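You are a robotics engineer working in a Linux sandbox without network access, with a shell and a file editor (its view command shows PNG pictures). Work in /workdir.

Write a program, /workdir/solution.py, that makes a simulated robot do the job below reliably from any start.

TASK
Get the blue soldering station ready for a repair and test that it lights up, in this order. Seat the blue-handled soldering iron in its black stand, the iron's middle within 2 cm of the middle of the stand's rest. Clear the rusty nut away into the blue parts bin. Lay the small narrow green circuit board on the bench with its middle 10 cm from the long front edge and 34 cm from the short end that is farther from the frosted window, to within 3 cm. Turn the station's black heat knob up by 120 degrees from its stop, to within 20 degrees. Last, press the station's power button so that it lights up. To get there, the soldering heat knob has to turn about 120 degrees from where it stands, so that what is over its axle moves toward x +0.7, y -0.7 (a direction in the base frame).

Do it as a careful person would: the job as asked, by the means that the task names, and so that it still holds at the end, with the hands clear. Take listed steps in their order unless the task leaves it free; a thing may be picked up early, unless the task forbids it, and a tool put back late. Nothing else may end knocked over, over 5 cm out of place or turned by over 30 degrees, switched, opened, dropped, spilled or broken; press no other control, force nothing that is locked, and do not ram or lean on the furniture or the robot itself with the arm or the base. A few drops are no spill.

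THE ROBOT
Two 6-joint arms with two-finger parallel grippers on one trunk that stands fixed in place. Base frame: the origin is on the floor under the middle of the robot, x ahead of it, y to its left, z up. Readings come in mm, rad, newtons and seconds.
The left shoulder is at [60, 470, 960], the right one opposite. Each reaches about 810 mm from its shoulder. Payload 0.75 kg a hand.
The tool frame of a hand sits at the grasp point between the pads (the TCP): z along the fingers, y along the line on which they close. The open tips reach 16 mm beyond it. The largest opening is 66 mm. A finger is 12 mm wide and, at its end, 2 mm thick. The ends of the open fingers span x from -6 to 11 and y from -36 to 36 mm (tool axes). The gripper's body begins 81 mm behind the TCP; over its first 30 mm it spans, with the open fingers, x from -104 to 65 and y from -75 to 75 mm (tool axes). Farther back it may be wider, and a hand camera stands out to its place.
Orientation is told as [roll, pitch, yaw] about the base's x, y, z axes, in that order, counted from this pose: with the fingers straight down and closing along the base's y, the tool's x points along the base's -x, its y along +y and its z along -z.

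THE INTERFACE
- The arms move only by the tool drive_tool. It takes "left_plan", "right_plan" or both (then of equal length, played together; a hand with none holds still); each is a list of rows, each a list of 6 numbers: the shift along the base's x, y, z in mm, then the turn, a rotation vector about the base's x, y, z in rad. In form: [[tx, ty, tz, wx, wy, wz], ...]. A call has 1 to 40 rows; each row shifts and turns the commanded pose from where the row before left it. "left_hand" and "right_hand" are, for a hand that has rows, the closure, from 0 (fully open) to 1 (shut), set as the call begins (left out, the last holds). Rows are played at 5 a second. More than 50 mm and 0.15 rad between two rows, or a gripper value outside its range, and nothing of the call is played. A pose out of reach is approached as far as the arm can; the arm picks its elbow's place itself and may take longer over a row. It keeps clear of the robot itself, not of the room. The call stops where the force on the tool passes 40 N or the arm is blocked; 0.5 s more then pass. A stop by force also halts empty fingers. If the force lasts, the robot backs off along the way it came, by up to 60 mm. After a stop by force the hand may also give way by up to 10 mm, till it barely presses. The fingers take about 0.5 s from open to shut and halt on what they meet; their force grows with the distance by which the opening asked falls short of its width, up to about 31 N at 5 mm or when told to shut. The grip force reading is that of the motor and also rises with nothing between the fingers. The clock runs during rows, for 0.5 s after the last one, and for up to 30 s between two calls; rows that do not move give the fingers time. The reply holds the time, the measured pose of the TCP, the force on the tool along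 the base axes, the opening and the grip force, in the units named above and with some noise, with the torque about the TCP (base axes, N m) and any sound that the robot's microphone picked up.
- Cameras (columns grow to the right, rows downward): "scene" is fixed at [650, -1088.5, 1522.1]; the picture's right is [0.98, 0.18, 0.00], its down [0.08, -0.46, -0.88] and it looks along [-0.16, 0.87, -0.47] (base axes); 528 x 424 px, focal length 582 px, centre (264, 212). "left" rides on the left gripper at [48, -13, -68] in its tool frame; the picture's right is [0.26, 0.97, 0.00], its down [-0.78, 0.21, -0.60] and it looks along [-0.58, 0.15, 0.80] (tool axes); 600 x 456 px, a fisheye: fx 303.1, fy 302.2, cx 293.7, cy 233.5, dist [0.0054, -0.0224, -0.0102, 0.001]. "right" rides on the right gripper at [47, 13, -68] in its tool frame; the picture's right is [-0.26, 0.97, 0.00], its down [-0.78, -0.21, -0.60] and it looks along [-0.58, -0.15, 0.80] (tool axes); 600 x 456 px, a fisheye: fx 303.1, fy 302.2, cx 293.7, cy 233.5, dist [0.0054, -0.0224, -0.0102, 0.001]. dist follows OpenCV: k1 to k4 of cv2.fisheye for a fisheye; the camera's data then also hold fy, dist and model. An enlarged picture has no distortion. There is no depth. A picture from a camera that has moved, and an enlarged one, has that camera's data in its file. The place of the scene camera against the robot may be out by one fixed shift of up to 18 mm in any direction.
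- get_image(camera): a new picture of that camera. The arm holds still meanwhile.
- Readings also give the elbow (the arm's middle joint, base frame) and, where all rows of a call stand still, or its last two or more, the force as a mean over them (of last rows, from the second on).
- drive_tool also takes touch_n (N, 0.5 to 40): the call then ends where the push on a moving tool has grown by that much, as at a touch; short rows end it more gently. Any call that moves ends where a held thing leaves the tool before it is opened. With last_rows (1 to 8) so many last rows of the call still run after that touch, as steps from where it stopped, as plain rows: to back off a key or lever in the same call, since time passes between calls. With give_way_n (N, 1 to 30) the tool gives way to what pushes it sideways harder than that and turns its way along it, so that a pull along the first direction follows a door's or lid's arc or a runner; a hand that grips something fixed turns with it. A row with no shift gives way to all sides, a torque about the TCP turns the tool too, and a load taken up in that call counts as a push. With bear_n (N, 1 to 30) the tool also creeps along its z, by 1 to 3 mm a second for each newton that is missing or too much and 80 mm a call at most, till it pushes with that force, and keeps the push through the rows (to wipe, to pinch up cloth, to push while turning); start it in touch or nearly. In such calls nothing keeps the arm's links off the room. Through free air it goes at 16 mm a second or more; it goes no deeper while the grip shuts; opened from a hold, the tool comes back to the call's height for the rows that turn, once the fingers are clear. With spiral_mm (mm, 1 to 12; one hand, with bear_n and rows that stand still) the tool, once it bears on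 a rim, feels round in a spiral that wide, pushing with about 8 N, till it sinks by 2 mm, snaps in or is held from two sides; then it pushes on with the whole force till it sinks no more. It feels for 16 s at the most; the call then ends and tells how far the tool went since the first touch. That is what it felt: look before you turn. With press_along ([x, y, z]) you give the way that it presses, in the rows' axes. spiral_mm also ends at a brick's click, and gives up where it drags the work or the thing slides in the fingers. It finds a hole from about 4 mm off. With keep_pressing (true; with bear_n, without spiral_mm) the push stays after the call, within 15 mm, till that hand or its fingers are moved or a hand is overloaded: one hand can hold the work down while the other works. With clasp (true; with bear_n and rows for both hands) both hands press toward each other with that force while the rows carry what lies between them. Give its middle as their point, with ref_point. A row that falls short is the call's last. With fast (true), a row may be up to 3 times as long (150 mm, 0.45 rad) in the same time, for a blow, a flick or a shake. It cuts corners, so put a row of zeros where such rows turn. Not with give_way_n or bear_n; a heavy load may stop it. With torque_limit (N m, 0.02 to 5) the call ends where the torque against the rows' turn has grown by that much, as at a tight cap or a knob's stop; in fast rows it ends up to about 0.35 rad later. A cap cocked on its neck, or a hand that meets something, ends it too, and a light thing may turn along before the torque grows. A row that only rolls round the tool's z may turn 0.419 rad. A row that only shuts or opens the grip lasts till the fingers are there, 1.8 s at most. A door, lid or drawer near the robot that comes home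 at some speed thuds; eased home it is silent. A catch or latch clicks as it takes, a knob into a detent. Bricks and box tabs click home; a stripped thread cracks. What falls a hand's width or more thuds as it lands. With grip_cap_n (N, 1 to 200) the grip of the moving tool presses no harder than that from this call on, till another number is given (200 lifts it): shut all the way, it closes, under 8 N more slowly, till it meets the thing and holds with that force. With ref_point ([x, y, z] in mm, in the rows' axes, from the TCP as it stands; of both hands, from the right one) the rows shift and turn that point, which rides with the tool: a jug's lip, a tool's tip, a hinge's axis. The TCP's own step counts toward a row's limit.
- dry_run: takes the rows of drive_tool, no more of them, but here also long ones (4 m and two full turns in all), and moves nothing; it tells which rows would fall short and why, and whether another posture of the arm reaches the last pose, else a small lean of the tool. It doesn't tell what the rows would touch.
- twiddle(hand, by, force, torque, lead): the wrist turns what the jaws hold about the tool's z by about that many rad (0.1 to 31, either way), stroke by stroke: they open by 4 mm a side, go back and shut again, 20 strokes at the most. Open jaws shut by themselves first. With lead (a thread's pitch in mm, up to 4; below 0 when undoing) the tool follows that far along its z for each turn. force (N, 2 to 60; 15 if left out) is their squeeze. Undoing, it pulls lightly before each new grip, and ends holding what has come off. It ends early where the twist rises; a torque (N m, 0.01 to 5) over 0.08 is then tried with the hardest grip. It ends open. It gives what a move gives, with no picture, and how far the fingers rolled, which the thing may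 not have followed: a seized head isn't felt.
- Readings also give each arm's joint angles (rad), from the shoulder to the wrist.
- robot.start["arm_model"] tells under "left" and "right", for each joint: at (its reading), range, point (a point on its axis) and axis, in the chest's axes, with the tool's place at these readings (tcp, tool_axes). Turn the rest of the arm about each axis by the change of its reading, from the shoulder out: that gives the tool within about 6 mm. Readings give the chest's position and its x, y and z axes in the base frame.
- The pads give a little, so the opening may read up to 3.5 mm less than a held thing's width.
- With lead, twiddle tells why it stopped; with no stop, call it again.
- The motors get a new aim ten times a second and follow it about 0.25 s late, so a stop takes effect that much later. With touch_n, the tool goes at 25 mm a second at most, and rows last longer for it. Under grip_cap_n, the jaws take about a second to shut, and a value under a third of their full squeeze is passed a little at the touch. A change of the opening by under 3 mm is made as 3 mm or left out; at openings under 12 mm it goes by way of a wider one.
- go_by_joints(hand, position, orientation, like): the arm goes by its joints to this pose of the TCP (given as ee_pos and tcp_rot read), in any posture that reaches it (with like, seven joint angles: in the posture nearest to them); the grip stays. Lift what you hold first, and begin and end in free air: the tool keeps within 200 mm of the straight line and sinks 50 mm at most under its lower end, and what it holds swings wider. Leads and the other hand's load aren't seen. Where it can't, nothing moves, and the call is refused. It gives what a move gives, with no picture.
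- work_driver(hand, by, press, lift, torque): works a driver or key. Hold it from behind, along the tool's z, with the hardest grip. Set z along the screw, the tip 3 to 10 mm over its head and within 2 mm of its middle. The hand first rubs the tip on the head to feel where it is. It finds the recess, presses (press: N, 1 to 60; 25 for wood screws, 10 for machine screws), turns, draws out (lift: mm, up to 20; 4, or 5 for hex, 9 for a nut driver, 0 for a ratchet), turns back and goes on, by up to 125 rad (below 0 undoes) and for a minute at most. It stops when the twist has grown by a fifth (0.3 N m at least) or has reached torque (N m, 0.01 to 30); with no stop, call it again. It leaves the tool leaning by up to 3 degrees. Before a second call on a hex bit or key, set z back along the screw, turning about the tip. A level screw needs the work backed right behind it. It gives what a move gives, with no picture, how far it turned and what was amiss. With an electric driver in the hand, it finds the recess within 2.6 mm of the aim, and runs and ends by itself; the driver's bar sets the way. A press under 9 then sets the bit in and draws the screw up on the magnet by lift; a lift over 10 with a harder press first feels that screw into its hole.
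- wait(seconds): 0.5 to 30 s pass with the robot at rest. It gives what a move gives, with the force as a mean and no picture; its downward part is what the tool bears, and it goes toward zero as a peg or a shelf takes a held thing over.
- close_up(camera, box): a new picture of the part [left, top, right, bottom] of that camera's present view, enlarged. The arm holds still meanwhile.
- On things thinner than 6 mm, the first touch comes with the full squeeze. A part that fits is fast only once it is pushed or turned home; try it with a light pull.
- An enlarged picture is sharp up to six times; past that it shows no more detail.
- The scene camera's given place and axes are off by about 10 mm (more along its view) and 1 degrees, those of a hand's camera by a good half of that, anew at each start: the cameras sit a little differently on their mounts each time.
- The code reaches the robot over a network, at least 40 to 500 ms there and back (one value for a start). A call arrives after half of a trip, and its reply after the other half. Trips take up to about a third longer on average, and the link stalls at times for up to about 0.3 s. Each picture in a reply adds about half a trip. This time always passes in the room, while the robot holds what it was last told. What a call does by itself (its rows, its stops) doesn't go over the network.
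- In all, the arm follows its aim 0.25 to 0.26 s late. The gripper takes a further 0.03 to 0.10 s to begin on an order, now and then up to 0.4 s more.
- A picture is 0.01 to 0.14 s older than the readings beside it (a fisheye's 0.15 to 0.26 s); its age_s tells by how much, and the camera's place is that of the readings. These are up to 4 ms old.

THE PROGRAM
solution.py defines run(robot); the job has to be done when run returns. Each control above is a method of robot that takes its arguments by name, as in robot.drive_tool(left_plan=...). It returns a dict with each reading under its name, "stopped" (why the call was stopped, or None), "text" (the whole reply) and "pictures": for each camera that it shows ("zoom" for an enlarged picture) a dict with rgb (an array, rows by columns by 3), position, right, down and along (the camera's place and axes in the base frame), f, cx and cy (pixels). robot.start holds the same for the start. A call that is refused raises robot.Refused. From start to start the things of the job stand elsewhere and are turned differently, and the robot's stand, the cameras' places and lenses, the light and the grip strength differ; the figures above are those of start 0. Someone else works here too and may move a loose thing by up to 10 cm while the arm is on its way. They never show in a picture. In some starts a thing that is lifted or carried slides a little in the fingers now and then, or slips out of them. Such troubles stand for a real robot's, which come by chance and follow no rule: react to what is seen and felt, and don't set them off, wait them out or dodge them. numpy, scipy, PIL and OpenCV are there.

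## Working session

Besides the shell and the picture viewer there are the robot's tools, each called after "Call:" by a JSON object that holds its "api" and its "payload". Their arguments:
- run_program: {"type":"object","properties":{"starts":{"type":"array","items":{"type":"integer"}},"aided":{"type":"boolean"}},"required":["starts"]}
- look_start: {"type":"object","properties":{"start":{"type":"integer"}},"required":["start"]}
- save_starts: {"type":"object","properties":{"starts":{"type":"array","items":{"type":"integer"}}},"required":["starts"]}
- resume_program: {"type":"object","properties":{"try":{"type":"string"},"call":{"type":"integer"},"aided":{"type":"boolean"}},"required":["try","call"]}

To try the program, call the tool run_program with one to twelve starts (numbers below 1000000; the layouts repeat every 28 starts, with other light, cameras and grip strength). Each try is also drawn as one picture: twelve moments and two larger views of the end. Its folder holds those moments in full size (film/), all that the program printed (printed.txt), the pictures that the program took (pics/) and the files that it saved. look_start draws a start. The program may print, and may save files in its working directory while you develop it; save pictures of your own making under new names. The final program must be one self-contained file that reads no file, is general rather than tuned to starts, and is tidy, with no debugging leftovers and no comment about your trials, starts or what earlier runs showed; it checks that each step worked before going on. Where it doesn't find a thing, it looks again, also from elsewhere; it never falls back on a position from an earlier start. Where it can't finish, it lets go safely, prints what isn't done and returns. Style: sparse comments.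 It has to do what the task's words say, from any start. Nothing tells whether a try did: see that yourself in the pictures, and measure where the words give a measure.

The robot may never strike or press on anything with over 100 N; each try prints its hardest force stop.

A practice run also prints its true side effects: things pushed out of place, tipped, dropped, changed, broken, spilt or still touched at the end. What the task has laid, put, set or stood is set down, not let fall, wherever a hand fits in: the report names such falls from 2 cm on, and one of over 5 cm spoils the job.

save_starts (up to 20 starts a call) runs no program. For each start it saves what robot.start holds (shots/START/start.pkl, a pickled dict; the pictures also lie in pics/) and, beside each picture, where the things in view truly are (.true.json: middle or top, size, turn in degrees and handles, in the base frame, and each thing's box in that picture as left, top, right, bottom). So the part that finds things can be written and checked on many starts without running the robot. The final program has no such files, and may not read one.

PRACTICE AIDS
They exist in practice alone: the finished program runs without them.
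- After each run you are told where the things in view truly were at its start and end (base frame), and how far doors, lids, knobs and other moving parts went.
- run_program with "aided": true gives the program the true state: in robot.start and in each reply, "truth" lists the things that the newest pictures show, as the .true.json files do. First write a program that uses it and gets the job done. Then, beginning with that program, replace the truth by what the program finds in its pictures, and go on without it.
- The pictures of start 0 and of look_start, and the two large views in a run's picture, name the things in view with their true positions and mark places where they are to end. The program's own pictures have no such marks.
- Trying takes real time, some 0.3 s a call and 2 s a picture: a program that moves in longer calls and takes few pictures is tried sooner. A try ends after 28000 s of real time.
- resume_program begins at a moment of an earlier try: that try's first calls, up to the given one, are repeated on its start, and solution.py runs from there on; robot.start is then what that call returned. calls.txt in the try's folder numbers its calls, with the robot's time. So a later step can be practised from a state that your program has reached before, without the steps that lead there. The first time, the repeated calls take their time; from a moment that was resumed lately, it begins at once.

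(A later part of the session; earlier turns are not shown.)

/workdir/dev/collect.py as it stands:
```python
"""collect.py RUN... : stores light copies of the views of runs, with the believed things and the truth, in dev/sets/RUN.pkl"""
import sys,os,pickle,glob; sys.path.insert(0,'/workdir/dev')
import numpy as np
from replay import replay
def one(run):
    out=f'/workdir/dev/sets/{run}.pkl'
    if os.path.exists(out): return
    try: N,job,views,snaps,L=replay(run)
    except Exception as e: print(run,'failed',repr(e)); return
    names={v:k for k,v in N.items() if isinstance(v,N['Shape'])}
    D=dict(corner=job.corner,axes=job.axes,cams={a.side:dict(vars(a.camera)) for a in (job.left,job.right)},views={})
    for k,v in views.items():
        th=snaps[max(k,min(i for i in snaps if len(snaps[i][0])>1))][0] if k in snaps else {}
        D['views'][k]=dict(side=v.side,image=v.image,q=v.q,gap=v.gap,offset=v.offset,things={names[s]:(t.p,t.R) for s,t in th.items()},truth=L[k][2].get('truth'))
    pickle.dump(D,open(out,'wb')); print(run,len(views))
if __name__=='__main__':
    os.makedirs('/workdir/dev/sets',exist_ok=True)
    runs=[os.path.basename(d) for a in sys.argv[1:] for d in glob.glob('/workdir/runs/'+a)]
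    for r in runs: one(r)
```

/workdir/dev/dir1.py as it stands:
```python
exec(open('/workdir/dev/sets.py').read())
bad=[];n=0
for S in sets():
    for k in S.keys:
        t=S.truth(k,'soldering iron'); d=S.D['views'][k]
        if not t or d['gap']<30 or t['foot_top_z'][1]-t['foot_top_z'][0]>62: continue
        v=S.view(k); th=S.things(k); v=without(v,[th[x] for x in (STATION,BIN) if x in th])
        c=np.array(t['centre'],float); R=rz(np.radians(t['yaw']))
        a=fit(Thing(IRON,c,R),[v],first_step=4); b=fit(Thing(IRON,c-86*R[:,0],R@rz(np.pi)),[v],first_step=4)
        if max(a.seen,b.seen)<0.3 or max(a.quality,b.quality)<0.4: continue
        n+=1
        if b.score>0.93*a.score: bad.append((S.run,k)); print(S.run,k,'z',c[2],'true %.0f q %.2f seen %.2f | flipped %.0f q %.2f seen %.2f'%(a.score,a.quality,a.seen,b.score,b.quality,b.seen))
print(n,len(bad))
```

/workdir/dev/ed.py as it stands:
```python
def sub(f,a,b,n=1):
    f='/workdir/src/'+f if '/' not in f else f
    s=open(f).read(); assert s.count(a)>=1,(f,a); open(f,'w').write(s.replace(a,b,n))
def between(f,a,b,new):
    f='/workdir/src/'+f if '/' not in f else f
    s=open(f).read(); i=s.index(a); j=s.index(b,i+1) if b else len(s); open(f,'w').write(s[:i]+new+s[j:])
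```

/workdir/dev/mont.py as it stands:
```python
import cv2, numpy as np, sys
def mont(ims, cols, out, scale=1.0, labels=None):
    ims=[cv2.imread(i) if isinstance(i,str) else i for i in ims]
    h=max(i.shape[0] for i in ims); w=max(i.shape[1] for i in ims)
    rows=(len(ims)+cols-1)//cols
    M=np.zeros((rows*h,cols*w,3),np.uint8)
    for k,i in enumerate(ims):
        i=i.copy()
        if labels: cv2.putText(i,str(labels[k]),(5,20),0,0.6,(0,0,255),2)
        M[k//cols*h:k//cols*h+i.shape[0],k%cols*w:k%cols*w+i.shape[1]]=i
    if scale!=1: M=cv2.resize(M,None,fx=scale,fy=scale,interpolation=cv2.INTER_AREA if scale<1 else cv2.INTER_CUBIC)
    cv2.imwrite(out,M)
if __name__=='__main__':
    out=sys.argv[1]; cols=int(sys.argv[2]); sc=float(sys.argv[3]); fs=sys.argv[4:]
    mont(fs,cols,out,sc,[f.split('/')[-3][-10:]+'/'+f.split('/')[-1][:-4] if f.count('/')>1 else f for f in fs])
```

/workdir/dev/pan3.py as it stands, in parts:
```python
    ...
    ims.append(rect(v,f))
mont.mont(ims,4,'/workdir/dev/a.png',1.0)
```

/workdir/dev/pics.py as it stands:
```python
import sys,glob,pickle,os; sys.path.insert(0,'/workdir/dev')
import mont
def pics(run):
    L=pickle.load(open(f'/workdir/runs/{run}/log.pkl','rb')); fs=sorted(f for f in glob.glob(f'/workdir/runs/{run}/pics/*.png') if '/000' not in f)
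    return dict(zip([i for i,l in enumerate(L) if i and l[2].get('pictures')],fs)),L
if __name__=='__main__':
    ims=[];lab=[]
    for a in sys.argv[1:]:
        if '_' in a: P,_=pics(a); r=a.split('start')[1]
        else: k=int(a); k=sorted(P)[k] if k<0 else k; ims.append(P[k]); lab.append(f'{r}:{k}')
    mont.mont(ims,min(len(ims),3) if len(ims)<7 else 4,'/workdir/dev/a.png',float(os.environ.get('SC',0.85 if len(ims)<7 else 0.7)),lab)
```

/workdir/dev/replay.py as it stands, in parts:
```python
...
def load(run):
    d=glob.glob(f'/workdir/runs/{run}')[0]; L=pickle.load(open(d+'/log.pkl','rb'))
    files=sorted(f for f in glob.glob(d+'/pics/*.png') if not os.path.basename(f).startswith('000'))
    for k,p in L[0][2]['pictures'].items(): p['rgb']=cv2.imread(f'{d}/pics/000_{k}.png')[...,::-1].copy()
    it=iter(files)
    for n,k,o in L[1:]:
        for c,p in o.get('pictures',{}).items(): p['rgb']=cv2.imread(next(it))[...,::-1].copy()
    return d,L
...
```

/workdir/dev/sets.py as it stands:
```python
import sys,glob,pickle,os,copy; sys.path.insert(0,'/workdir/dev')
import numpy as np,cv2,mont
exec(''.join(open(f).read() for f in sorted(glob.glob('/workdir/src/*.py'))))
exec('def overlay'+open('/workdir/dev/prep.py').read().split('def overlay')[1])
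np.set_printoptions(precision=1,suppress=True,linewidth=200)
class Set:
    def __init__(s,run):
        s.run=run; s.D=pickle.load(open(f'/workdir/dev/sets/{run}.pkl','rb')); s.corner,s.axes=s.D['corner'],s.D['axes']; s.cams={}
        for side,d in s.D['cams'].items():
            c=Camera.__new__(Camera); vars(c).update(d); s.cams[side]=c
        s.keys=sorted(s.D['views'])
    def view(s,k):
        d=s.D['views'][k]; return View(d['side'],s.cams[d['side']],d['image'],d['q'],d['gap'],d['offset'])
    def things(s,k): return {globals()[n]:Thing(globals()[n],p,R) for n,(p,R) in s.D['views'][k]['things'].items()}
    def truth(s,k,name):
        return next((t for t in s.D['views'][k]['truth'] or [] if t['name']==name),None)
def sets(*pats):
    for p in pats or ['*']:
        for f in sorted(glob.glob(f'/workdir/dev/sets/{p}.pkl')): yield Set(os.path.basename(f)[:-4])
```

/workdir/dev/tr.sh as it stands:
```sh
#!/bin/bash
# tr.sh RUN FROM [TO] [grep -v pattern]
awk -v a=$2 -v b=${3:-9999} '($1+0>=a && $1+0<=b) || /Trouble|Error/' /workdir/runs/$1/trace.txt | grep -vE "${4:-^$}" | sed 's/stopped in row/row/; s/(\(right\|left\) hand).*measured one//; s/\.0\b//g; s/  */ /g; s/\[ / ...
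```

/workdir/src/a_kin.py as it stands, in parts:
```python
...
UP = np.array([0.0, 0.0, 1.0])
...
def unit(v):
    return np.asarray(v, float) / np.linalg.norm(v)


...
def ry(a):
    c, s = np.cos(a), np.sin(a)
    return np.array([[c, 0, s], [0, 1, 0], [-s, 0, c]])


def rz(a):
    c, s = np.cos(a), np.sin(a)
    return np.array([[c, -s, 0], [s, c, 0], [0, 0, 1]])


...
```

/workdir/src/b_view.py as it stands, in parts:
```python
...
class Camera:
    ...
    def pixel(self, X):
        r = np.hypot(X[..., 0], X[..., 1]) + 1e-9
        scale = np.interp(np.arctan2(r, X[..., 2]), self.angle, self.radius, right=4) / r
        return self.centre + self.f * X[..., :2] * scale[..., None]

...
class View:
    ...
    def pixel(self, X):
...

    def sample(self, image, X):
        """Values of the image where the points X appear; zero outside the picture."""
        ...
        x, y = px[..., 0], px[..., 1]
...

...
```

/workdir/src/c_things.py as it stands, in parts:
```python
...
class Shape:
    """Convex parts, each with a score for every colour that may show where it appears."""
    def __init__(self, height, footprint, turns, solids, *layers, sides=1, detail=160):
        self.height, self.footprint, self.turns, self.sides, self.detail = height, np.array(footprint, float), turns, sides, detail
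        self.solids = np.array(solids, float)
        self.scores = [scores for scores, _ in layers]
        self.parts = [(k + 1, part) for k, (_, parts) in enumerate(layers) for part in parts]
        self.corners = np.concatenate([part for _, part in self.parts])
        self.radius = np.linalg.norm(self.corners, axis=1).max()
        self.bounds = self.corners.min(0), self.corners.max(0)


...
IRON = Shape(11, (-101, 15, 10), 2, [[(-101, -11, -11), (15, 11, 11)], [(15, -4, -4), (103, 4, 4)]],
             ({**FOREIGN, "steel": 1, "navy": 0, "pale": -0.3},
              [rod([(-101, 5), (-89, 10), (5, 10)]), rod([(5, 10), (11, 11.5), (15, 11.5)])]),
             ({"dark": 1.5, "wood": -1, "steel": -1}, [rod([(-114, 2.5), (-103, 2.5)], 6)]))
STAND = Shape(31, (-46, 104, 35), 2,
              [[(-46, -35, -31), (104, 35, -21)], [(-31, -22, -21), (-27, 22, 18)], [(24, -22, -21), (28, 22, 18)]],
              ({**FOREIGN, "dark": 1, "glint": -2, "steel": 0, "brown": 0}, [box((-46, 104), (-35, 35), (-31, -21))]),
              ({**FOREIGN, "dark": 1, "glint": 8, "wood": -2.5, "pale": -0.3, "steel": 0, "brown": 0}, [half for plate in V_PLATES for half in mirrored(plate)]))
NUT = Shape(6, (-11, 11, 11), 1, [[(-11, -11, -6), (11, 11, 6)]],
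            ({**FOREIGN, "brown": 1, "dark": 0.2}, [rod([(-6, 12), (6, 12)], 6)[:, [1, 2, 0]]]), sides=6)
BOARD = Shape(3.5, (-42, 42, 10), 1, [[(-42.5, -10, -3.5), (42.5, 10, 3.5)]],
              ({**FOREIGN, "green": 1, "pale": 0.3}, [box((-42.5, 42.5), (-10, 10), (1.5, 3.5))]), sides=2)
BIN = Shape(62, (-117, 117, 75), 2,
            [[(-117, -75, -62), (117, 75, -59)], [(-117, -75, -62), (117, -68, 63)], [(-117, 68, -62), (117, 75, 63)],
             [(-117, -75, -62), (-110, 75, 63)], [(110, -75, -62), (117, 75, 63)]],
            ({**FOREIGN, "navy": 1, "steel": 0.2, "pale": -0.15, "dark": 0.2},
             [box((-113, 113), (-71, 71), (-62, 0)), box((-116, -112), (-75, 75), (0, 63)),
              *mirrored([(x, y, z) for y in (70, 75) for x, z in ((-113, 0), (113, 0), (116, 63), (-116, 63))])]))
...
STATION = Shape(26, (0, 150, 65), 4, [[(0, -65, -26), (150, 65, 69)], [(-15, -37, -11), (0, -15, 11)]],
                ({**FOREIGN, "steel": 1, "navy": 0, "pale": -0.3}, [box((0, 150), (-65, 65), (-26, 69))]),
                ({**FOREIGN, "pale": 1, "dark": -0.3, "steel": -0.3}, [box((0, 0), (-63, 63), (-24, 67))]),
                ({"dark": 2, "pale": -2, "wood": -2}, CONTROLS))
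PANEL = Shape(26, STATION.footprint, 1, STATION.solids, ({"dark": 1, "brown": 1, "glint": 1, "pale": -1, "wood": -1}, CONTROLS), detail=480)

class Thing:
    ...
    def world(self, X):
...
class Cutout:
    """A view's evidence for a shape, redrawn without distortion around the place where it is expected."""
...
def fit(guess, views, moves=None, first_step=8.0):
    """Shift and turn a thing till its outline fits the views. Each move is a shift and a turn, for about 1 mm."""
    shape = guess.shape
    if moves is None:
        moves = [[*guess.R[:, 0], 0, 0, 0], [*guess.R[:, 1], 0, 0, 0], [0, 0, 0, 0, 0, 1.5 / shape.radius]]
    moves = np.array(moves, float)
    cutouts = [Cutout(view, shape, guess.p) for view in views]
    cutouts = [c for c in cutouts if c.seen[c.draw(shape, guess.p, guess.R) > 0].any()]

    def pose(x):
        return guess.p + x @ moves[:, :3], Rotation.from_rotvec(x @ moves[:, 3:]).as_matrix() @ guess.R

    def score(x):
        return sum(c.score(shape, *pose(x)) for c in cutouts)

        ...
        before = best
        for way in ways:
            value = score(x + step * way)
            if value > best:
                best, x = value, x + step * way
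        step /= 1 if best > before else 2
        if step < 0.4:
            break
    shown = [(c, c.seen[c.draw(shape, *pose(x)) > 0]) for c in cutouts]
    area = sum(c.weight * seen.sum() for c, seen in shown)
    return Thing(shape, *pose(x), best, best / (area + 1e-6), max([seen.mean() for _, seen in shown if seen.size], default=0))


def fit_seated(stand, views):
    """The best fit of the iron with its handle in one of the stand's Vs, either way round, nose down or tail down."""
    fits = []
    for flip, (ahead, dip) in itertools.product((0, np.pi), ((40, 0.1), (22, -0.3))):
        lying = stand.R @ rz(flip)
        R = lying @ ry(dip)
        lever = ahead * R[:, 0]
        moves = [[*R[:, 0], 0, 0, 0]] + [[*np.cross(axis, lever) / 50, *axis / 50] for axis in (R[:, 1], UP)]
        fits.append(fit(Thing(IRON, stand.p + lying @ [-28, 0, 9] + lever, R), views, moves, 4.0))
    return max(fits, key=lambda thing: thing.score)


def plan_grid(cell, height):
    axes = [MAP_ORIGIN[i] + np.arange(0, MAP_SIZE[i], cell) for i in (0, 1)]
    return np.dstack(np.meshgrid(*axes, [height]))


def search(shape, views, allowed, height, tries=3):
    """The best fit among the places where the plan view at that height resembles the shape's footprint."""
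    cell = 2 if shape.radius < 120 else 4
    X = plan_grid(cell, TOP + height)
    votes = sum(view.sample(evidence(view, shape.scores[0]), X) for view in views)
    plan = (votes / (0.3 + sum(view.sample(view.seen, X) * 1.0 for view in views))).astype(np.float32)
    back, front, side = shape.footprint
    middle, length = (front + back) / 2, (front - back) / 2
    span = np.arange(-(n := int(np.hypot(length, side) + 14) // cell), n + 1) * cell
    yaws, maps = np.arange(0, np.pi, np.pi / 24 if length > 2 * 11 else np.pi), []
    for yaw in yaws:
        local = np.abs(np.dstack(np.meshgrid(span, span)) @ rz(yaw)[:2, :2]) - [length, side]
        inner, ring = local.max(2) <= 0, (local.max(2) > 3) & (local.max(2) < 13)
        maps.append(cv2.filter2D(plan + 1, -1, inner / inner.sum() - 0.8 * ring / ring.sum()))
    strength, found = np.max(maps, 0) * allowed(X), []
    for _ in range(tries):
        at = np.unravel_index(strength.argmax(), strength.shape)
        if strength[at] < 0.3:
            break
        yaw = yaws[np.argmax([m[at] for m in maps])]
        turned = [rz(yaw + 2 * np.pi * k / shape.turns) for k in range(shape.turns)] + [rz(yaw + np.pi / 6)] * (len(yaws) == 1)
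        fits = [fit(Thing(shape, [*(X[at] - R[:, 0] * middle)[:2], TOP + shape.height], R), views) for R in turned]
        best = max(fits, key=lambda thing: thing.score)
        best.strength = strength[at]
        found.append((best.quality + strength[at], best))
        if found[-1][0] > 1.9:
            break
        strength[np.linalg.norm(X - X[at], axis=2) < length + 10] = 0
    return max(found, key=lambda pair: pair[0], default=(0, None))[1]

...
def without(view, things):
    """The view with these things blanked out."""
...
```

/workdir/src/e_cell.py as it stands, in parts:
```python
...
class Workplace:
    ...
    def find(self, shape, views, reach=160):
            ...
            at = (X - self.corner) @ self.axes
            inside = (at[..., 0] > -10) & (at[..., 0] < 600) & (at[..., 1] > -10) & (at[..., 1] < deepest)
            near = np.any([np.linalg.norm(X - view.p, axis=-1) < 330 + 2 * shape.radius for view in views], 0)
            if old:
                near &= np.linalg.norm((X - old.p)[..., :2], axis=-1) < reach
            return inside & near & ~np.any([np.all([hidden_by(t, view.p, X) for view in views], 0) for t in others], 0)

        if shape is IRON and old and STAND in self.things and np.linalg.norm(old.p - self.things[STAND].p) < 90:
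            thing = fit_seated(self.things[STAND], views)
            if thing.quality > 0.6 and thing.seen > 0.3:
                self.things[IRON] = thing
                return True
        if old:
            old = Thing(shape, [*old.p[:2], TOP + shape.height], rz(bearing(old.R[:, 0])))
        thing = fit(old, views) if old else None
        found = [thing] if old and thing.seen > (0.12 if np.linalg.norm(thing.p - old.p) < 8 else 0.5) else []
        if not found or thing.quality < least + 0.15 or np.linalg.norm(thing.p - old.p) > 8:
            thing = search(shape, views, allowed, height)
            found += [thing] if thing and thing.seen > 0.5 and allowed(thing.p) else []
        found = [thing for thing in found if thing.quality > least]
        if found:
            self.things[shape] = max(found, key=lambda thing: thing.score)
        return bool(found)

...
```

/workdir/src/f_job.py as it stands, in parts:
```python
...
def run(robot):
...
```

```bash
cd /workdir
python3 - <<'E'
exec(open('/workdir/dev/ed.py').read())
f='c_things.py'
sub(f,"""        self.radius = np.linalg.norm(self.corners, axis=1).max()
""","""        self.middle = np.array([self.footprint[:2].mean(), 0, 0])
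        self.radius = np.linalg.norm(self.corners - self.middle, axis=1).max()
""")
sub(f,"PANEL = Shape(26, STATION.footprint, 1,","PANEL = Shape(26, (0, 0, 65), 1,")
sub(f,"cutouts = [Cutout(view, shape, guess.p) for view in views]","cutouts = [Cutout(view, shape, guess.world(shape.middle)) for view in views]")
sub(f,"""        moves = [[*guess.R[:, 0], 0, 0, 0], [*guess.R[:, 1], 0, 0, 0], [0, 0, 0, 0, 0, 1.5 / shape.radius]]
""","""        spin = 1.5 / shape.radius * UP
        moves = [[*guess.R[:, 0], 0, 0, 0], [*guess.R[:, 1], 0, 0, 0], [*np.cross(guess.R @ shape.middle, spin), *spin]]
""")
sub(f,"""    shown = [(c, c.seen""","""    if first_step > 2 and np.abs(x).max() > 6:
        # Scores can be compared only where the cutouts are centred on the things.
        return fit(Thing(shape, *pose(x)), views, moves, 2.0)
    shown = [(c, c.seen""")
sub(f,"""    middle, length = (front + back) / 2, (front - back) / 2
""","""    length = (front - back) / 2
""")
sub(f,"(X[at] - R[:, 0] * middle)[:2]","(X[at] - R @ shape.middle)[:2]")
E
grep -n "radius" src/*.py | grep -i "shape\.\|IRON\|STAND"; python3 - <<'E'
exec(open('/workdir/dev/sets.py').read())
for n in 'IRON STAND NUT BOARD BIN STATION PANEL'.split(): s=globals()[n]; print(n,s.radius,np.linalg.norm(s.corners,axis=1).max())
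E
sed -i 's/b.score>0.93/b.score>0.95/' dev/dir1.py; python3 dev/dir1.py
```

```text
src/c_things.py:97:        reach = np.tan(min(np.arcsin(min((1.1 * shape.radius + 15) / distance, 1)), 1.1))
src/c_things.py:122:        spin = 1.5 / shape.radius * UP
src/c_things.py:172:    cell = 2 if shape.radius < 120 else 4
src/e_cell.py:151:            near = np.any([np.linalg.norm(X - view.p, axis=-1) < 330 + 2 * shape.radius for view in views], 0)
src/e_cell.py:176:        places = [self.things[shape].p + rz(facing) @ [0, s * (45 + shape.radius / 2), 0] for s in (-1, 1) if shape in self.things]
src/e_cell.py:209:                distance = distance_to(thing, X, shape.solids[int(shape is floor):]) - radius
IRON 71.04400045042509 114.02740898573465
STAND 88.37986195961159 114.02631275280281
NUT 13.416407864998739 13.416407864998739
BOARD 43.800684926151554 43.800684926151554
BIN 151.82226450688975 151.82226450688975
STATION 120.87596948939024 177.44294857784573
PANEL 66.77012805139735 66.77012805139735
013_start11 31 z 943.0 true 1869 q 0.80 seen 1.00 | flipped 1782 q 0.74 seen 0.99
013_start11 35 z 943.0 true 914 q 0.89 seen 0.39 | flipped 906 q 0.91 seen 0.36
013_start11 38 z 943.0 true 2139 q 0.83 seen 0.98 | flipped 2185 q 0.76 seen 0.97
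013_start11 48 z 943.0 true 2088 q 0.78 seen 0.99 | flipped 2192 q 0.73 seen 0.97
013_start11 52 z 943.0 true 2375 q 0.84 seen 0.99 | flipped 2327 q 0.67 seen 1.00
013_start26 27 z 936.0 true 2197 q 0.95 seen 1.00 | flipped 2177 q 0.91 seen 1.00
013_start26 31 z 936.0 true 3247 q 0.92 seen 0.99 | flipped 3321 q 0.85 seen 1.00
013_start26 47 z 936.0 true 2162 q 0.95 seen 1.00 | flipped 2156 q 0.92 seen 1.00
013_start26 49 z 936.0 true 1796 q 0.95 seen 0.80 | flipped 1763 q 0.85 seen 0.84
013_start26 51 z 936.0 true 2987 q 0.89 seen 1.00 | flipped 3082 q 0.90 seen 1.00
013_start26 65 z 939.0 true 2117 q 0.94 seen 1.00 | flipped 2081 q 0.89 seen 1.00
013_start26 69 z 939.0 true 3012 q 0.90 seen 0.96 | flipped 3057 q 0.86 seen 0.94
013_start26 83 z 936.0 true 2205 q 0.96 seen 1.00 | flipped 2194 q 0.91 seen 1.00
013_start26 85 z 936.0 true 1832 q 0.95 seen 0.82 | flipped 1758 q 0.85 seen 0.85
013_start4 11 z 911.0 true 515 q 0.79 seen 0.91 | flipped 492 q 0.78 seen 0.89
013_start4 27 z 937.0 true 2173 q 0.94 seen 1.00 | flipped 2073 q 0.88 seen 1.00
013_start4 29 z 937.0 true 1914 q 0.97 seen 0.88 | flipped 1845 q 0.90 seen 0.88
013_start4 32 z 937.0 true 3185 q 0.94 seen 0.73 | flipped 3214 q 0.88 seen 0.81
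013_start4 46 z 936.0 true 2170 q 0.95 seen 1.00 | flipped 2076 q 0.89 seen 1.00
013_start4 48 z 936.0 true 1753 q 0.97 seen 0.81 | flipped 1677 q 0.90 seen 0.80
014_start0 14 z 911.0 true 2464 q 0.83 seen 0.62 | flipped 2598 q 0.79 seen 0.74
014_start0 32 z 937.0 true 2027 q 0.90 seen 1.00 | flipped 1926 q 0.84 seen 1.00
014_start0 38 z 937.0 true 442 q 0.76 seen 0.42 | flipped 431 q 0.78 seen 0.40
014_start0 40 z 937.0 true 1271 q 0.91 seen 1.00 | flipped 1236 q 0.89 seen 1.00
014_start0 43 z 937.0 true 978 q 0.77 seen 0.45 | flipped 1053 q 0.77 seen 0.53
014_start0 45 z 937.0 true 953 q 0.77 seen 0.44 | flipped 1012 q 0.76 seen 0.51
014_start0 69 z 937.0 true 1630 q 0.91 seen 0.92 | flipped 1597 q 0.87 seen 0.95
014_start0 81 z 937.0 true 1169 q 0.86 seen 0.86 | flipped 1132 q 0.84 seen 0.82
014_start0 126 z 937.0 true 1789 q 0.88 seen 1.00 | flipped 1775 q 0.85 seen 1.00
014_start11 14 z 911.0 true 2337 q 0.79 seen 0.64 | flipped 2899 q 0.80 seen 0.87
014_start11 18 z 911.0 true 1981 q 0.80 seen 0.50 | flipped 2941 q 0.79 seen 0.88
014_start4 9 z 911.0 true 316 q 0.87 seen 0.39 | flipped 306 q 0.79 seen 0.42
017_start0 25 z 911.0 true 2372 q 0.83 seen 0.62 | flipped 2347 q 0.78 seen 0.68
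017_start0 47 z 936.0 true 1977 q 0.90 seen 1.00 | flipped 1967 q 0.88 seen 1.00
017_start0 53 z 936.0 true 448 q 0.73 seen 0.44 | flipped 443 q 0.76 seen 0.42
017_start0 55 z 936.0 true 1191 q 0.88 seen 1.00 | flipped 1190 q 0.89 seen 1.00
017_start0 58 z 936.0 true 1043 q 0.74 seen 0.49 | flipped 1013 q 0.74 seen 0.49
017_start0 90 z 936.0 true 1989 q 0.89 seen 1.00 | flipped 1980 q 0.88 seen 1.00
017_start0 93 z 936.0 true 882 q 0.75 seen 0.60 | flipped 914 q 0.77 seen 0.64
017_start0 106 z 936.0 true 1154 q 0.85 seen 0.87 | flipped 1116 q 0.83 seen 0.84
017_start0 111 z 936.0 true 1984 q 0.90 seen 1.00 | flipped 1970 q 0.87 seen 1.00
017_start0 151 z 936.0 true 2001 q 0.90 seen 1.00 | flipped 1998 q 0.88 seen 1.00
017_start0 171 z 936.0 true 1988 q 0.90 seen 1.00 | flipped 1976 q 0.89 seen 1.00
017_start10 22 z 912.0 true 2291 q 0.87 seen 0.58 | flipped 2186 q 0.83 seen 0.58
017_start10 59 z 936.0 true 1614 q 0.86 seen 1.00 | flipped 1597 q 0.82 seen 1.00
017_start10 61 z 936.0 true 1840 q 0.89 seen 1.00 | flipped 1816 q 0.83 seen 1.00
017_start10 69 z 936.0 true 1272 q 0.82 seen 1.00 | flipped 1269 q 0.81 seen 1.00
017_start10 72 z 936.0 true 1674 q 0.75 seen 1.00 | flipped 1693 q 0.78 seen 0.95
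017_start10 95 z 936.0 true 1595 q 0.87 seen 1.00 | flipped 1566 q 0.83 seen 1.00
017_start10 97 z 936.0 true 1819 q 0.90 seen 1.00 | flipped 1793 q 0.84 seen 1.00
017_start10 100 z 936.0 true 1138 q 0.77 seen 0.77 | flipped 1088 q 0.72 seen 0.72
017_start10 113 z 936.0 true 1351 q 0.89 seen 0.89 | flipped 1328 q 0.74 seen 0.98
017_start10 116 z 936.0 true 1591 q 0.86 seen 1.00 | flipped 1568 q 0.83 seen 1.00
017_start10 118 z 936.0 true 1813 q 0.89 seen 1.00 | flipped 1790 q 0.83 seen 1.00
017_start10 149 z 936.0 true 1610 q 0.87 seen 1.00 | flipped 1598 q 0.83 seen 1.00
017_start10 151 z 936.0 true 1828 q 0.90 seen 1.00 | flipped 1797 q 0.83 seen 1.00
017_start10 168 z 936.0 true 1600 q 0.88 seen 1.00 | flipped 1573 q 0.82 seen 1.00
017_start10 170 z 936.0 true 1829 q 0.90 seen 1.00 | flipped 1794 q 0.83 seen 1.00
017_start15 25 z 911.0 true 2786 q 0.81 seen 0.80 | flipped 2755 q 0.79 seen 0.84
017_start15 45 z 942.0 true 1662 q 0.82 seen 1.00 | flipped 1583 q 0.75 seen 1.00
017_start15 53 z 942.0 true 2946 q 0.88 seen 0.79 | flipped 2935 q 0.84 seen 0.87
017_start17 7 z 911.0 true 1281 q 0.83 seen 0.78 | flipped 1248 q 0.77 seen 0.84
017_start17 26 z 911.0 true 2598 q 0.82 seen 0.66 | flipped 2832 q 0.80 seen 0.80
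017_start17 46 z 937.0 true 1626 q 0.85 seen 1.00 | flipped 1603 q 0.81 seen 1.00
017_start17 48 z 937.0 true 2110 q 0.90 seen 1.00 | flipped 2070 q 0.88 seen 1.00
017_start17 54 z 937.0 true 782 q 0.75 seen 1.00 | flipped 821 q 0.77 seen 1.00
017_start17 56 z 937.0 true 721 q 0.73 seen 1.00 | flipped 771 q 0.79 seen 1.00
017_start17 68 z 937.0 true 745 q 0.73 seen 1.00 | flipped 792 q 0.76 seen 1.00
017_start17 75 z 937.0 true 729 q 0.73 seen 1.00 | flipped 777 q 0.76 seen 1.00
017_start17 79 z 937.0 true 913 q 0.86 seen 0.31 | flipped 1537 q 0.41 seen 0.80
017_start17 88 z 937.0 true 1711 q 0.87 seen 1.00 | flipped 1726 q 0.83 seen 1.00
017_start17 92 z 937.0 true 896 q 0.65 seen 0.68 | flipped 1012 q 0.77 seen 0.67
017_start17 120 z 937.0 true 1660 q 0.86 seen 1.00 | flipped 1661 q 0.82 seen 1.00
017_start17 122 z 937.0 true 2098 q 0.90 seen 1.00 | flipped 2053 q 0.86 seen 1.00
017_start17 127 z 937.0 true 569 q 0.84 seen 0.42 | flipped 589 q 0.58 seen 0.55
017_start17 133 z 937.0 true 1343 q 0.89 seen 0.89 | flipped 1309 q 0.76 seen 0.94
017_start17 137 z 937.0 true 2129 q 0.90 seen 0.99 | flipped 2086 q 0.85 seen 0.99
017_start17 139 z 937.0 true 841 q 0.88 seen 0.62 | flipped 877 q 0.83 seen 0.68
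017_start2 32 z 912.0 true 1221 q 0.81 seen 1.00 | flipped 1241 q 0.81 seen 1.00
017_start2 36 z 912.0 true 3822 q 0.85 seen 1.00 | flipped 3632 q 0.80 seen 1.00
017_start2 43 z 913.0 true 1116 q 0.87 seen 0.73 | flipped 1079 q 0.79 seen 0.76
017_start20 25 z 911.0 true 2407 q 0.78 seen 0.67 | flipped 2453 q 0.75 seen 0.77
017_start20 53 z 936.0 true 819 q 0.90 seen 0.59 | flipped 877 q 0.86 seen 0.66
017_start20 55 z 936.0 true 1410 q 0.86 seen 1.00 | flipped 1352 q 0.84 seen 1.00
017_start20 58 z 936.0 true 1352 q 0.84 seen 0.50 | flipped 1423 q 0.82 seen 0.55
017_start21 25 z 911.0 true 2154 q 0.80 seen 0.57 | flipped 2416 q 0.80 seen 0.71
017_start21 45 z 936.0 true 1560 q 0.87 seen 1.00 | flipped 1583 q 0.84 seen 1.00
017_start21 47 z 936.0 true 1859 q 0.90 seen 1.00 | flipped 1858 q 0.86 seen 1.00
017_start21 55 z 936.0 true 940 q 0.79 seen 1.00 | flipped 986 q 0.80 seen 1.00
017_start21 85 z 936.0 true 1561 q 0.87 seen 1.00 | flipped 1547 q 0.81 seen 1.00
017_start21 87 z 936.0 true 1872 q 0.91 seen 1.00 | flipped 1859 q 0.86 seen 1.00
017_start21 108 z 936.0 true 825 q 0.93 seen 0.49 | flipped 848 q 0.87 seen 0.52
017_start21 111 z 936.0 true 1562 q 0.87 seen 1.00 | flipped 1568 q 0.81 seen 1.00
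017_start21 113 z 936.0 true 1856 q 0.90 seen 1.00 | flipped 1845 q 0.86 seen 1.00
017_start27 25 z 911.0 true 2834 q 0.82 seen 0.71 | flipped 2821 q 0.79 seen 0.77
017_start27 42 z 936.0 true 1981 q 0.92 seen 1.00 | flipped 1977 q 0.87 seen 1.00
017_start27 44 z 936.0 true 1707 q 0.84 seen 0.98 | flipped 1724 q 0.80 seen 0.98
017_start27 52 z 936.0 true 1644 q 0.88 seen 1.00 | flipped 1621 q 0.86 seen 1.00
017_start27 56 z 936.0 true 2588 q 0.90 seen 1.00 | flipped 2483 q 0.87 seen 1.00
017_start27 83 z 936.0 true 1110 q 0.92 seen 0.86 | flipped 1076 q 0.92 seen 0.85
017_start8 7 z 911.0 true 1205 q 0.78 seen 0.80 | flipped 1209 q 0.74 seen 0.89
017_start8 32 z 936.0 true 1665 q 0.82 seen 1.00 | flipped 1651 q 0.78 seen 1.00
017_start8 34 z 936.0 true 1578 q 0.89 seen 1.00 | flipped 1623 q 0.85 seen 1.00
017_start8 42 z 936.0 true 1575 q 0.85 seen 1.00 | flipped 1507 q 0.81 seen 0.99
017_start8 71 z 936.0 true 1630 q 0.81 seen 1.00 | flipped 1617 q 0.78 seen 1.00
017_start8 73 z 936.0 true 1557 q 0.87 seen 1.00 | flipped 1540 q 0.81 seen 1.00
017_start8 78 z 936.0 true 1358 q 0.84 seen 0.42 | flipped 1360 q 0.84 seen 0.38
017_start8 92 z 936.0 true 1035 q 0.83 seen 0.90 | flipped 1052 q 0.83 seen 0.90
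017_start8 95 z 936.0 true 1641 q 0.82 seen 1.00 | flipped 1646 q 0.79 seen 1.00
017_start8 97 z 936.0 true 1562 q 0.87 seen 1.00 | flipped 1567 q 0.82 seen 1.00
017_start8 154 z 936.0 true 1629 q 0.81 seen 1.00 | flipped 1578 q 0.76 seen 1.00
017_start8 156 z 936.0 true 1552 q 0.88 seen 1.00 | flipped 1554 q 0.82 seen 1.00
017_start8 163 z 936.0 true 2891 q 0.88 seen 1.00 | flipped 2985 q 0.83 seen 1.00
017_start8 165 z 936.0 true 2728 q 0.87 seen 0.98 | flipped 2624 q 0.69 seen 1.00
017_start8 190 z 939.0 true 1982 q 0.75 seen 0.55 | flipped 1970 q 0.75 seen 0.55
017_start8 192 z 939.0 true 2893 q 0.84 seen 1.00 | flipped 2789 q 0.72 seen 1.00
017_start8 194 z 939.0 true 3056 q 0.84 seen 1.00 | flipped 3161 q 0.79 seen 1.00
017_start8 203 z 939.0 true 627 q 0.89 seen 0.43 | flipped 636 q 0.74 seen 0.46
017_start8 205 z 939.0 true 1248 q 0.79 seen 0.86 | flipped 1239 q 0.72 seen 0.92
017_start8 209 z 939.0 true 3208 q 0.84 seen 1.00 | flipped 3098 q 0.76 seen 0.99
017_start8 211 z 939.0 true 1973 q 0.77 seen 0.55 | flipped 1916 q 0.72 seen 0.52
017_start8 213 z 939.0 true 3135 q 0.85 seen 1.00 | flipped 2986 q 0.77 seen 1.00
255 122
```

```bash
cd /workdir; cat > dev/dir2.py <<'E'
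exec(open('/workdir/dev/sets.py').read())
import random; random.seed(1)
rows=[]
for S in sets():
    ks=[k for k in S.keys if (t:=S.truth(k,'soldering iron')) and S.D['views'][k]['gap']>30 and t['foot_top_z'][1]-t['foot_top_z'][0]<62]
    random.shuffle(ks); got=0
    for k in ks:
        t=S.truth(k,'soldering iron'); v=S.view(k); c=np.array(t['centre'],float); R=rz(np.radians(t['yaw']))
        a=fit(Thing(IRON,c,R@ry(0.05*(c[2]>930))),[v],first_step=4)
        if a.seen<0.8 or a.quality<0.5: continue
        side=unit(np.cross(a.R[:,0],v.p-a.p))
        g=np.meshgrid(np.arange(-150,110,0.5),np.arange(-17,17,0.5))
        X=a.p+g[0][...,None]*a.R[:,0]+g[1][...,None]*side
        px=v.pixel(X).astype(np.float32); im=cv2.remap(v.image,px,None,cv2.INTER_LINEAR)
        cv2.putText(im,f'{S.run[-7:]} {k}',(200,14),0,0.5,(255,255,0),1); rows.append(im); got+=1
        if got>=3: break
rows=rows[:48]
while len(rows)%3: rows.append(rows[0]*0)
cv2.imwrite('/workdir/dev/a.png',np.vstack([np.hstack(rows[i:i+3]) for i in range(0,len(rows),3)])[...,::-1])
E
python3 dev/dir2.py
```

```text
(no output)
```

View /workdir/dev/a.png

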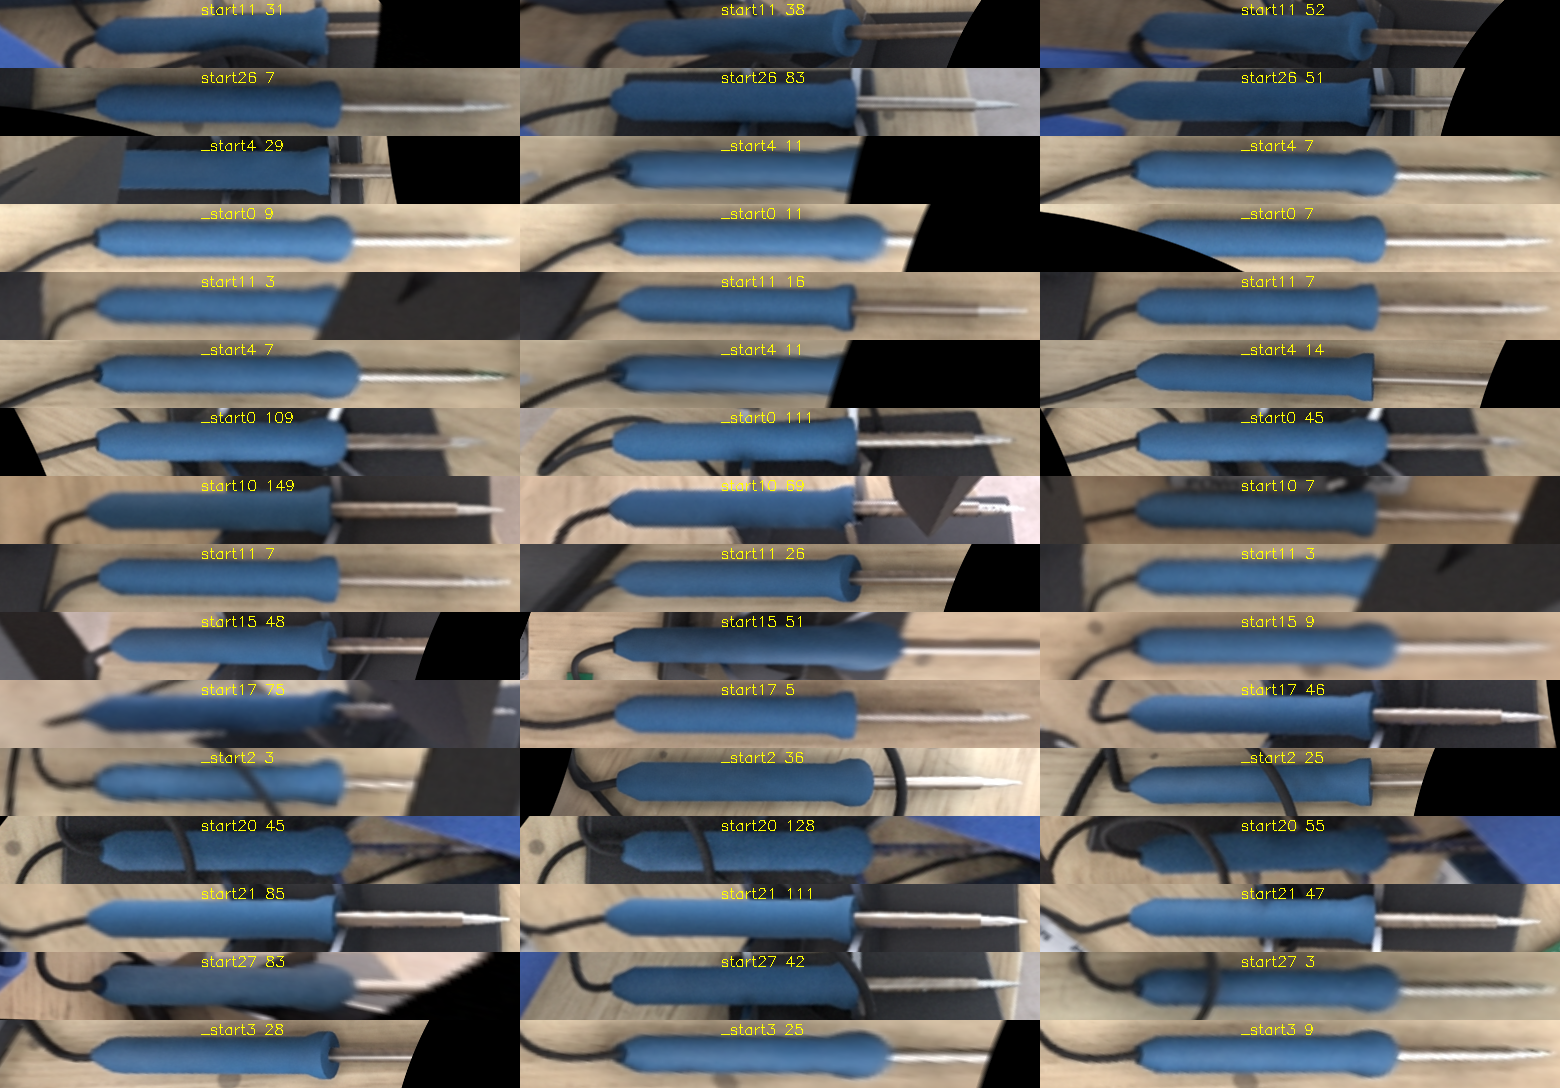

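```bash
cd /workdir; cat > dev/dir3.py <<'E'
exec(open('/workdir/dev/sets.py').read())
def strip(view,iron,xs):
    side=unit(np.cross(iron.R[:,0],view.p-iron.p))
    X=iron.p+xs[:,None,None]*iron.R[:,0]+np.arange(-10,10.1,0.5)[:,None]*side
    px=view.pixel(X).astype(np.float32)
    return cv2.remap(view.light,px,None,cv2.INTER_LINEAR), view.sample(view.seen,X)
def cues(view,iron):
    L,seen=strip(view,iron,np.arange(22,76,1.0)); L=L[seen[:,10:31].all(1)]
    ridge=np.nan
    if len(L)>15:
        P=np.median(L,0); ridge=max(P[k]-max(P[k-8:k].min(),P[k+1:k+9].min()) for k in range(12,29))
    L,seen=strip(view,iron,np.arange(19,29,1.0)); L=L[seen[:,14:27].all(1)]
    root=np.median(L[:,17:24].mean(1)) if len(L)>4 else np.nan
    return ridge,root
out=[]
for S in sets():
    for k in S.keys:
        t=S.truth(k,'soldering iron'); d=S.D['views'][k]
        if not t or d['gap']<30 or t['foot_top_z'][1]-t['foot_top_z'][0]>62: continue
        v=S.view(k); th=S.things(k); w=without(v,[th[x] for x in (STATION,BIN) if x in th])
        c=np.array(t['centre'],float); R=rz(np.radians(t['yaw']))@ry(0.05*(c[2]>930))
        a=fit(Thing(IRON,c,R),[w],first_step=4); b=fit(Thing(IRON,c-86*R[:,0],R@rz(np.pi)),[w],first_step=4)
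        if max(a.seen,b.seen)<0.3 or max(a.quality,b.quality)<0.4: continue
        out.append((S.run,k,c[2],np.linalg.norm(v.p-c),*cues(v,a),*cues(v,b),a.quality-b.quality))
pickle.dump(out,open('/workdir/dev/dir3.pkl','wb'))
A=np.array([o[2:] for o in out]); np.set_printoptions(precision=2)
for i,n in ((2,'ridge true'),(4,'ridge false'),(3,'root true'),(5,'root false'),(6,'dq')): print(n,np.nanpercentile(A[:,i],[0,2,5,10,25,50,75,90,95,98,100]),np.isnan(A[:,i]).sum())
E
python3 dev/dir3.py
```

```text
ridge true [-0.03 -0.    0.02  0.1   0.24  0.38  0.62  0.84  0.91  0.96  1.03] 59
ridge false [-0.04 -0.02 -0.01 -0.    0.    0.01  0.03  0.05  0.08  0.11  0.16] 41
root true [-1.28 -1.09 -0.86 -0.78 -0.55 -0.42 -0.25 -0.1  -0.01  0.02  0.04] 49
root false [-1.55 -1.35 -1.23 -1.14 -0.96 -0.78 -0.65 -0.47 -0.31 -0.21 -0.02] 42
dq [-0.07 -0.02 -0.    0.02  0.04  0.06  0.09  0.13  0.18  0.22  0.41] 0
```

```bash
cd /workdir; python3 - <<'E'
import pickle,numpy as np
o=pickle.load(open('dev/dir3.pkl','rb')); A=np.array([x[2:] for x in o]); np.set_printoptions(precision=2,suppress=True,linewidth=200)
rt,rf=np.nan_to_num(A[:,2],nan=0.02),np.nan_to_num(A[:,4],nan=0.02)
for w in (0,1,2,3):
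    m=rt-rf+w*A[:,6]; print(w,np.percentile(m,[0,1,2,5,10,25,50]),(m<0).sum())
m=rt-rf+2*A[:,6]
for i in np.argsort(m)[:16]: print(o[i][:2],A[i],m[i].round(2))
E
```

```text
0 [-0.11 -0.09 -0.07 -0.03 -0.01  0.02  0.29] 39
1 [-0.03 -0.02 -0.01  0.    0.03  0.11  0.35] 11
2 [-0.05 -0.02 -0.01  0.02  0.06  0.2   0.42] 6
3 [-0.12 -0.03 -0.01  0.04  0.09  0.27  0.48] 6
('017_start17', 92) [937.   180.15   0.11  -0.85    nan    nan  -0.07] -0.05
('017_start8', 190) [939.    98.68    nan    nan   0.04  -0.75  -0.01] -0.04
('017_start17', 75) [937.   342.36    nan  -0.92   0.01  -0.9   -0.02] -0.03
('014_start11', 18) [911.   137.64  -0.01  -0.69    nan    nan   0.01] -0.02
('017_start8', 78) [936.   115.25    nan    nan    nan    nan  -0.01] -0.01
('017_start8', 211) [939.    86.38    nan    nan   0.    -0.76  -0.01] -0.01
('014_start0', 40) [937.   312.51   0.02  -0.71   0.07  -0.77   0.03] 0.0
('013_start11', 35) [943.   162.86    nan    nan   0.02  -0.73   0.  ] 0.01
('017_start0', 55) [936.   315.6    0.    -0.77  -0.02  -0.87  -0.  ] 0.01
('017_start17', 11) [911.   387.45    nan    nan   0.02  -1.05   0.01] 0.01
('017_start15', 11) [911.   420.84    nan  -0.54   0.03  -0.6    0.01] 0.02
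('017_start0', 106) [936.   290.23    nan    nan    nan  -0.52   0.01] 0.02
('014_start0', 43) [937.   205.97  -0.01  -1.2     nan    nan   0.02] 0.02
('017_start10', 22) [912.   118.95    nan    nan   0.07  -0.63   0.04] 0.02
('014_start0', 45) [937.   204.72  -0.    -1.14   0.04    nan   0.04] 0.03
('013_start4', 11) [911.   483.61    nan    nan   0.    -0.77   0.01] 0.04
```

```bash
cd /workdir; python3 - <<'E'
exec(open('/workdir/dev/ed.py').read())
f='c_things.py'
between(f,"def fit_seated","def plan_grid",'''def fit_seated(stand, views):
    """Fits of the iron with its handle in one of the stand's Vs, either way round, nose down or tail down."""
    fits = []
    for flip, (ahead, dip) in itertools.product((0, np.pi), ((40, 0.1), (22, -0.3))):
        lying = stand.R @ rz(flip)
        R = lying @ ry(dip)
        lever = ahead * R[:, 0]
        moves = [[*R[:, 0], 0, 0, 0]] + [[*np.cross(axis, lever) / 50, *axis / 50] for axis in (R[:, 1], UP)]
        fits.append(fit(Thing(IRON, stand.p + lying @ [-28, 0, 9] + lever, R), views, moves, 4.0))
    return fits


def streak(view, iron):
    """How clearly a straight bright line shows where the iron's shaft would be."""
    side = unit(np.cross(iron.R[:, 0], view.p - iron.p))
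    X = iron.p + np.arange(22, 76)[:, None, None] * iron.R[:, 0] + np.linspace(-10, 10, 41)[:, None] * side
    rows = cv2.remap(view.light, view.pixel(X).astype(np.float32), None, cv2.INTER_LINEAR)
    rows = rows[view.sample(view.seen, X[:, 10:31]).all(1)]
    if len(rows) < 15:
        return 0.02
    across = np.median(rows, 0)
    return max(across[k] - max(across[k - 8:k].min(), across[k + 1:k + 9].min()) for k in range(12, 29))


def headed(fits, views, old):
    """The best of these fits of the iron, or its reverse if the shaft shows at the other end."""
    best = max(fits, key=lambda iron: iron.score)
    reverse = [iron for iron in fits if iron.R[:, 0] @ best.R[:, 0] < 0 and iron.score > 0.85 * best.score]
    reverse = reverse or [fit(Thing(IRON, best.world(2 * IRON.middle), best.R @ rz(np.pi)), views, first_step=4.0)]
    habit = 0.05 * old.R[:, 0] if old else np.zeros(3)
    return max(best, max(reverse, key=lambda iron: iron.score),
               key=lambda iron: max(streak(view, iron) for view in views) + 2 * iron.quality + habit @ iron.R[:, 0])


''')
f='e_cell.py'
sub(f,"thing = fit_seated(self.things[STAND], views)","thing = headed(fit_seated(self.things[STAND], views), views, old)")
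sub(f,"self.things[shape] = max(found, key=lambda thing: thing.score)","self.things[shape] = headed(found, views, old) if shape is IRON else max(found, key=lambda thing: thing.score)")
sub(f,"330 + 2 * shape.radius","360 + 2 * shape.radius")
sub(f,"(45 + shape.radius / 2)","(40 + 0.65 * shape.radius)")
sub('c_things.py',"cell = 2 if shape.radius < 120 else 4","cell = 2 if shape.radius < 100 else 4")
E
dev/tr.sh 017_start3 12 112 'move|locate|gap' | awk '{ if ($2=="TRUTH") {s=$0; sub(/^[0-9]+ /,"",s); if (s==last) next; last=s}; print }' | head -90
```

```text
15 TRUTH iron [500,-376,911] -45 [893,929] stand [354,-223,931] 27 nut [322,-33,906] -150 [900,912] board [252,-132,903] 45 [900,907]
22 ##### hunt cboard
25 TRUTH iron [500,-376,911] -45 [893,929] stand [354,-223,931] 27 nut [322,-33,906] -150 [900,912] board [208,-117,903] 46 [900,907]
25 ##### seat_iron
34 TRUTH iron [357,-226,980] -65 [956,1003] stand [354,-223,931] 27 nut [320,-32,906] -146 [900,912] board [208,-117,903] 46 [900,907]
34 load iron was [13.2 0 4.2] now [12.2 0 5.8] turn [0 -6.9 0 ] q 0.79 
34 ##### hunt stand
36 TRUTH iron [467,-204,1073] -54 [1035,1111] stand [354,-223,931] 27 nut [320,-32,906] -146 [900,912] board [208,-117,903] 46 [900,907]
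36 load iron was [12.2 0 5.8] now [11.2 0 4.8] turn [-0 4.6 -0 ] q 0.78 
38 TRUTH iron [357,-223,980] -64 [961,1000] stand [354,-223,931] 27 nut [320,-32,906] -146 [900,912] board [208,-117,903] 46 [900,907]
38 load iron was [11.2 0 4.8] now [11.5 0 5.2] turn [0 -2.3 0 ] q 0.82 
47 TRUTH iron [362,-219,948] -53 [905,990] stand [357,-221,931] 27 nut [320,-32,906] -146 [900,912] board [208,-117,903] 46 [900,907]
49 iron_offset [0.7 -4.2 15.4] ('q 0.87','dir',array([-9.6,-1.9,2.1]))
64 ##### free_lead
67 TRUTH iron [356,-222,977] -61 [926,1028] stand [357,-221,931] 27 nut [320,-32,906] -146 [900,912] board [208,-117,903] 46 [900,907]
67 load iron was [8.1 -0 5.4] now [8.1 -0 5.4] turn [0 0 0] q 0.00 KEPT
67 ##### hunt stand
69 TRUTH iron [454,-201,1070] -54 [1009,1131] stand [357,-221,931] 27 nut [320,-32,906] -146 [900,912] board [208,-117,903] 46 [900,907]
69 load iron was [8.1 -0 5.4] now [2.9 -0 1.9] turn [0 24.6 0 ] q 0.56 
71 TRUTH iron [358,-218,978] -64 [956,1000] stand [357,-221,931] 27 nut [320,-32,906] -146 [900,912] board [208,-117,903] 46 [900,907]
71 load iron was [2.9 -0 1.9] now [2.9 -0 1.9] turn [0 0 0] q 0.56 KEPT
80 TRUTH iron [363,-220,947] -58 [905,990] stand [362,-221,931] 29 nut [320,-32,906] -146 [900,912] board [208,-117,903] 46 [900,907]
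82 iron_offset [-4.1 -6 8.2] ('q 0.80','dir',array([-9.9,-1.5,-0.4]))
82 ##### bin_nut
100 TRUTH iron [363,-220,947] -58 [905,990] stand [362,-221,931] 29 nut [570,69,1068] -12 [1056,1080] board [208,-117,903] 46 [900,907]
100 load nut was [4 -0.1 15.3] now [4 -0.1 15.3] turn [0 0 0] q 0.00 KEPT
100 ##### hunt bin
102 TRUTH iron [363,-220,947] -58 [905,990] stand [362,-221,931] 29 nut [406,59,1060] -3 [1052,1068] board [208,-117,903] 46 [900,907]
102 load nut was [4 -0.1 15.3] now [4 -0.1 15.3] turn [0 0 0] q 0.00 KEPT
104 TRUTH iron [363,-220,947] -58 [905,990] stand [362,-221,931] 29 nut [570,71,1064] -11 [1052,1075] board [208,-117,903] 46 [900,907]
104 load nut was [4 -0.1 15.3] now [4 -0.1 15.3] turn [0 0 0] q 0.00 KEPT
112 TRUTH iron [363,-220,947] -58 [905,990] stand [362,-221,931] 29 nut [567,74,910] -13 [904,916] board [208,-117,903] 46 [900,907]
112 shows_nut True
```

```bash
cd /workdir; python3 dev/pics.py 017_start3 34 38 47 49 80 82
```

```text
(no output)
```

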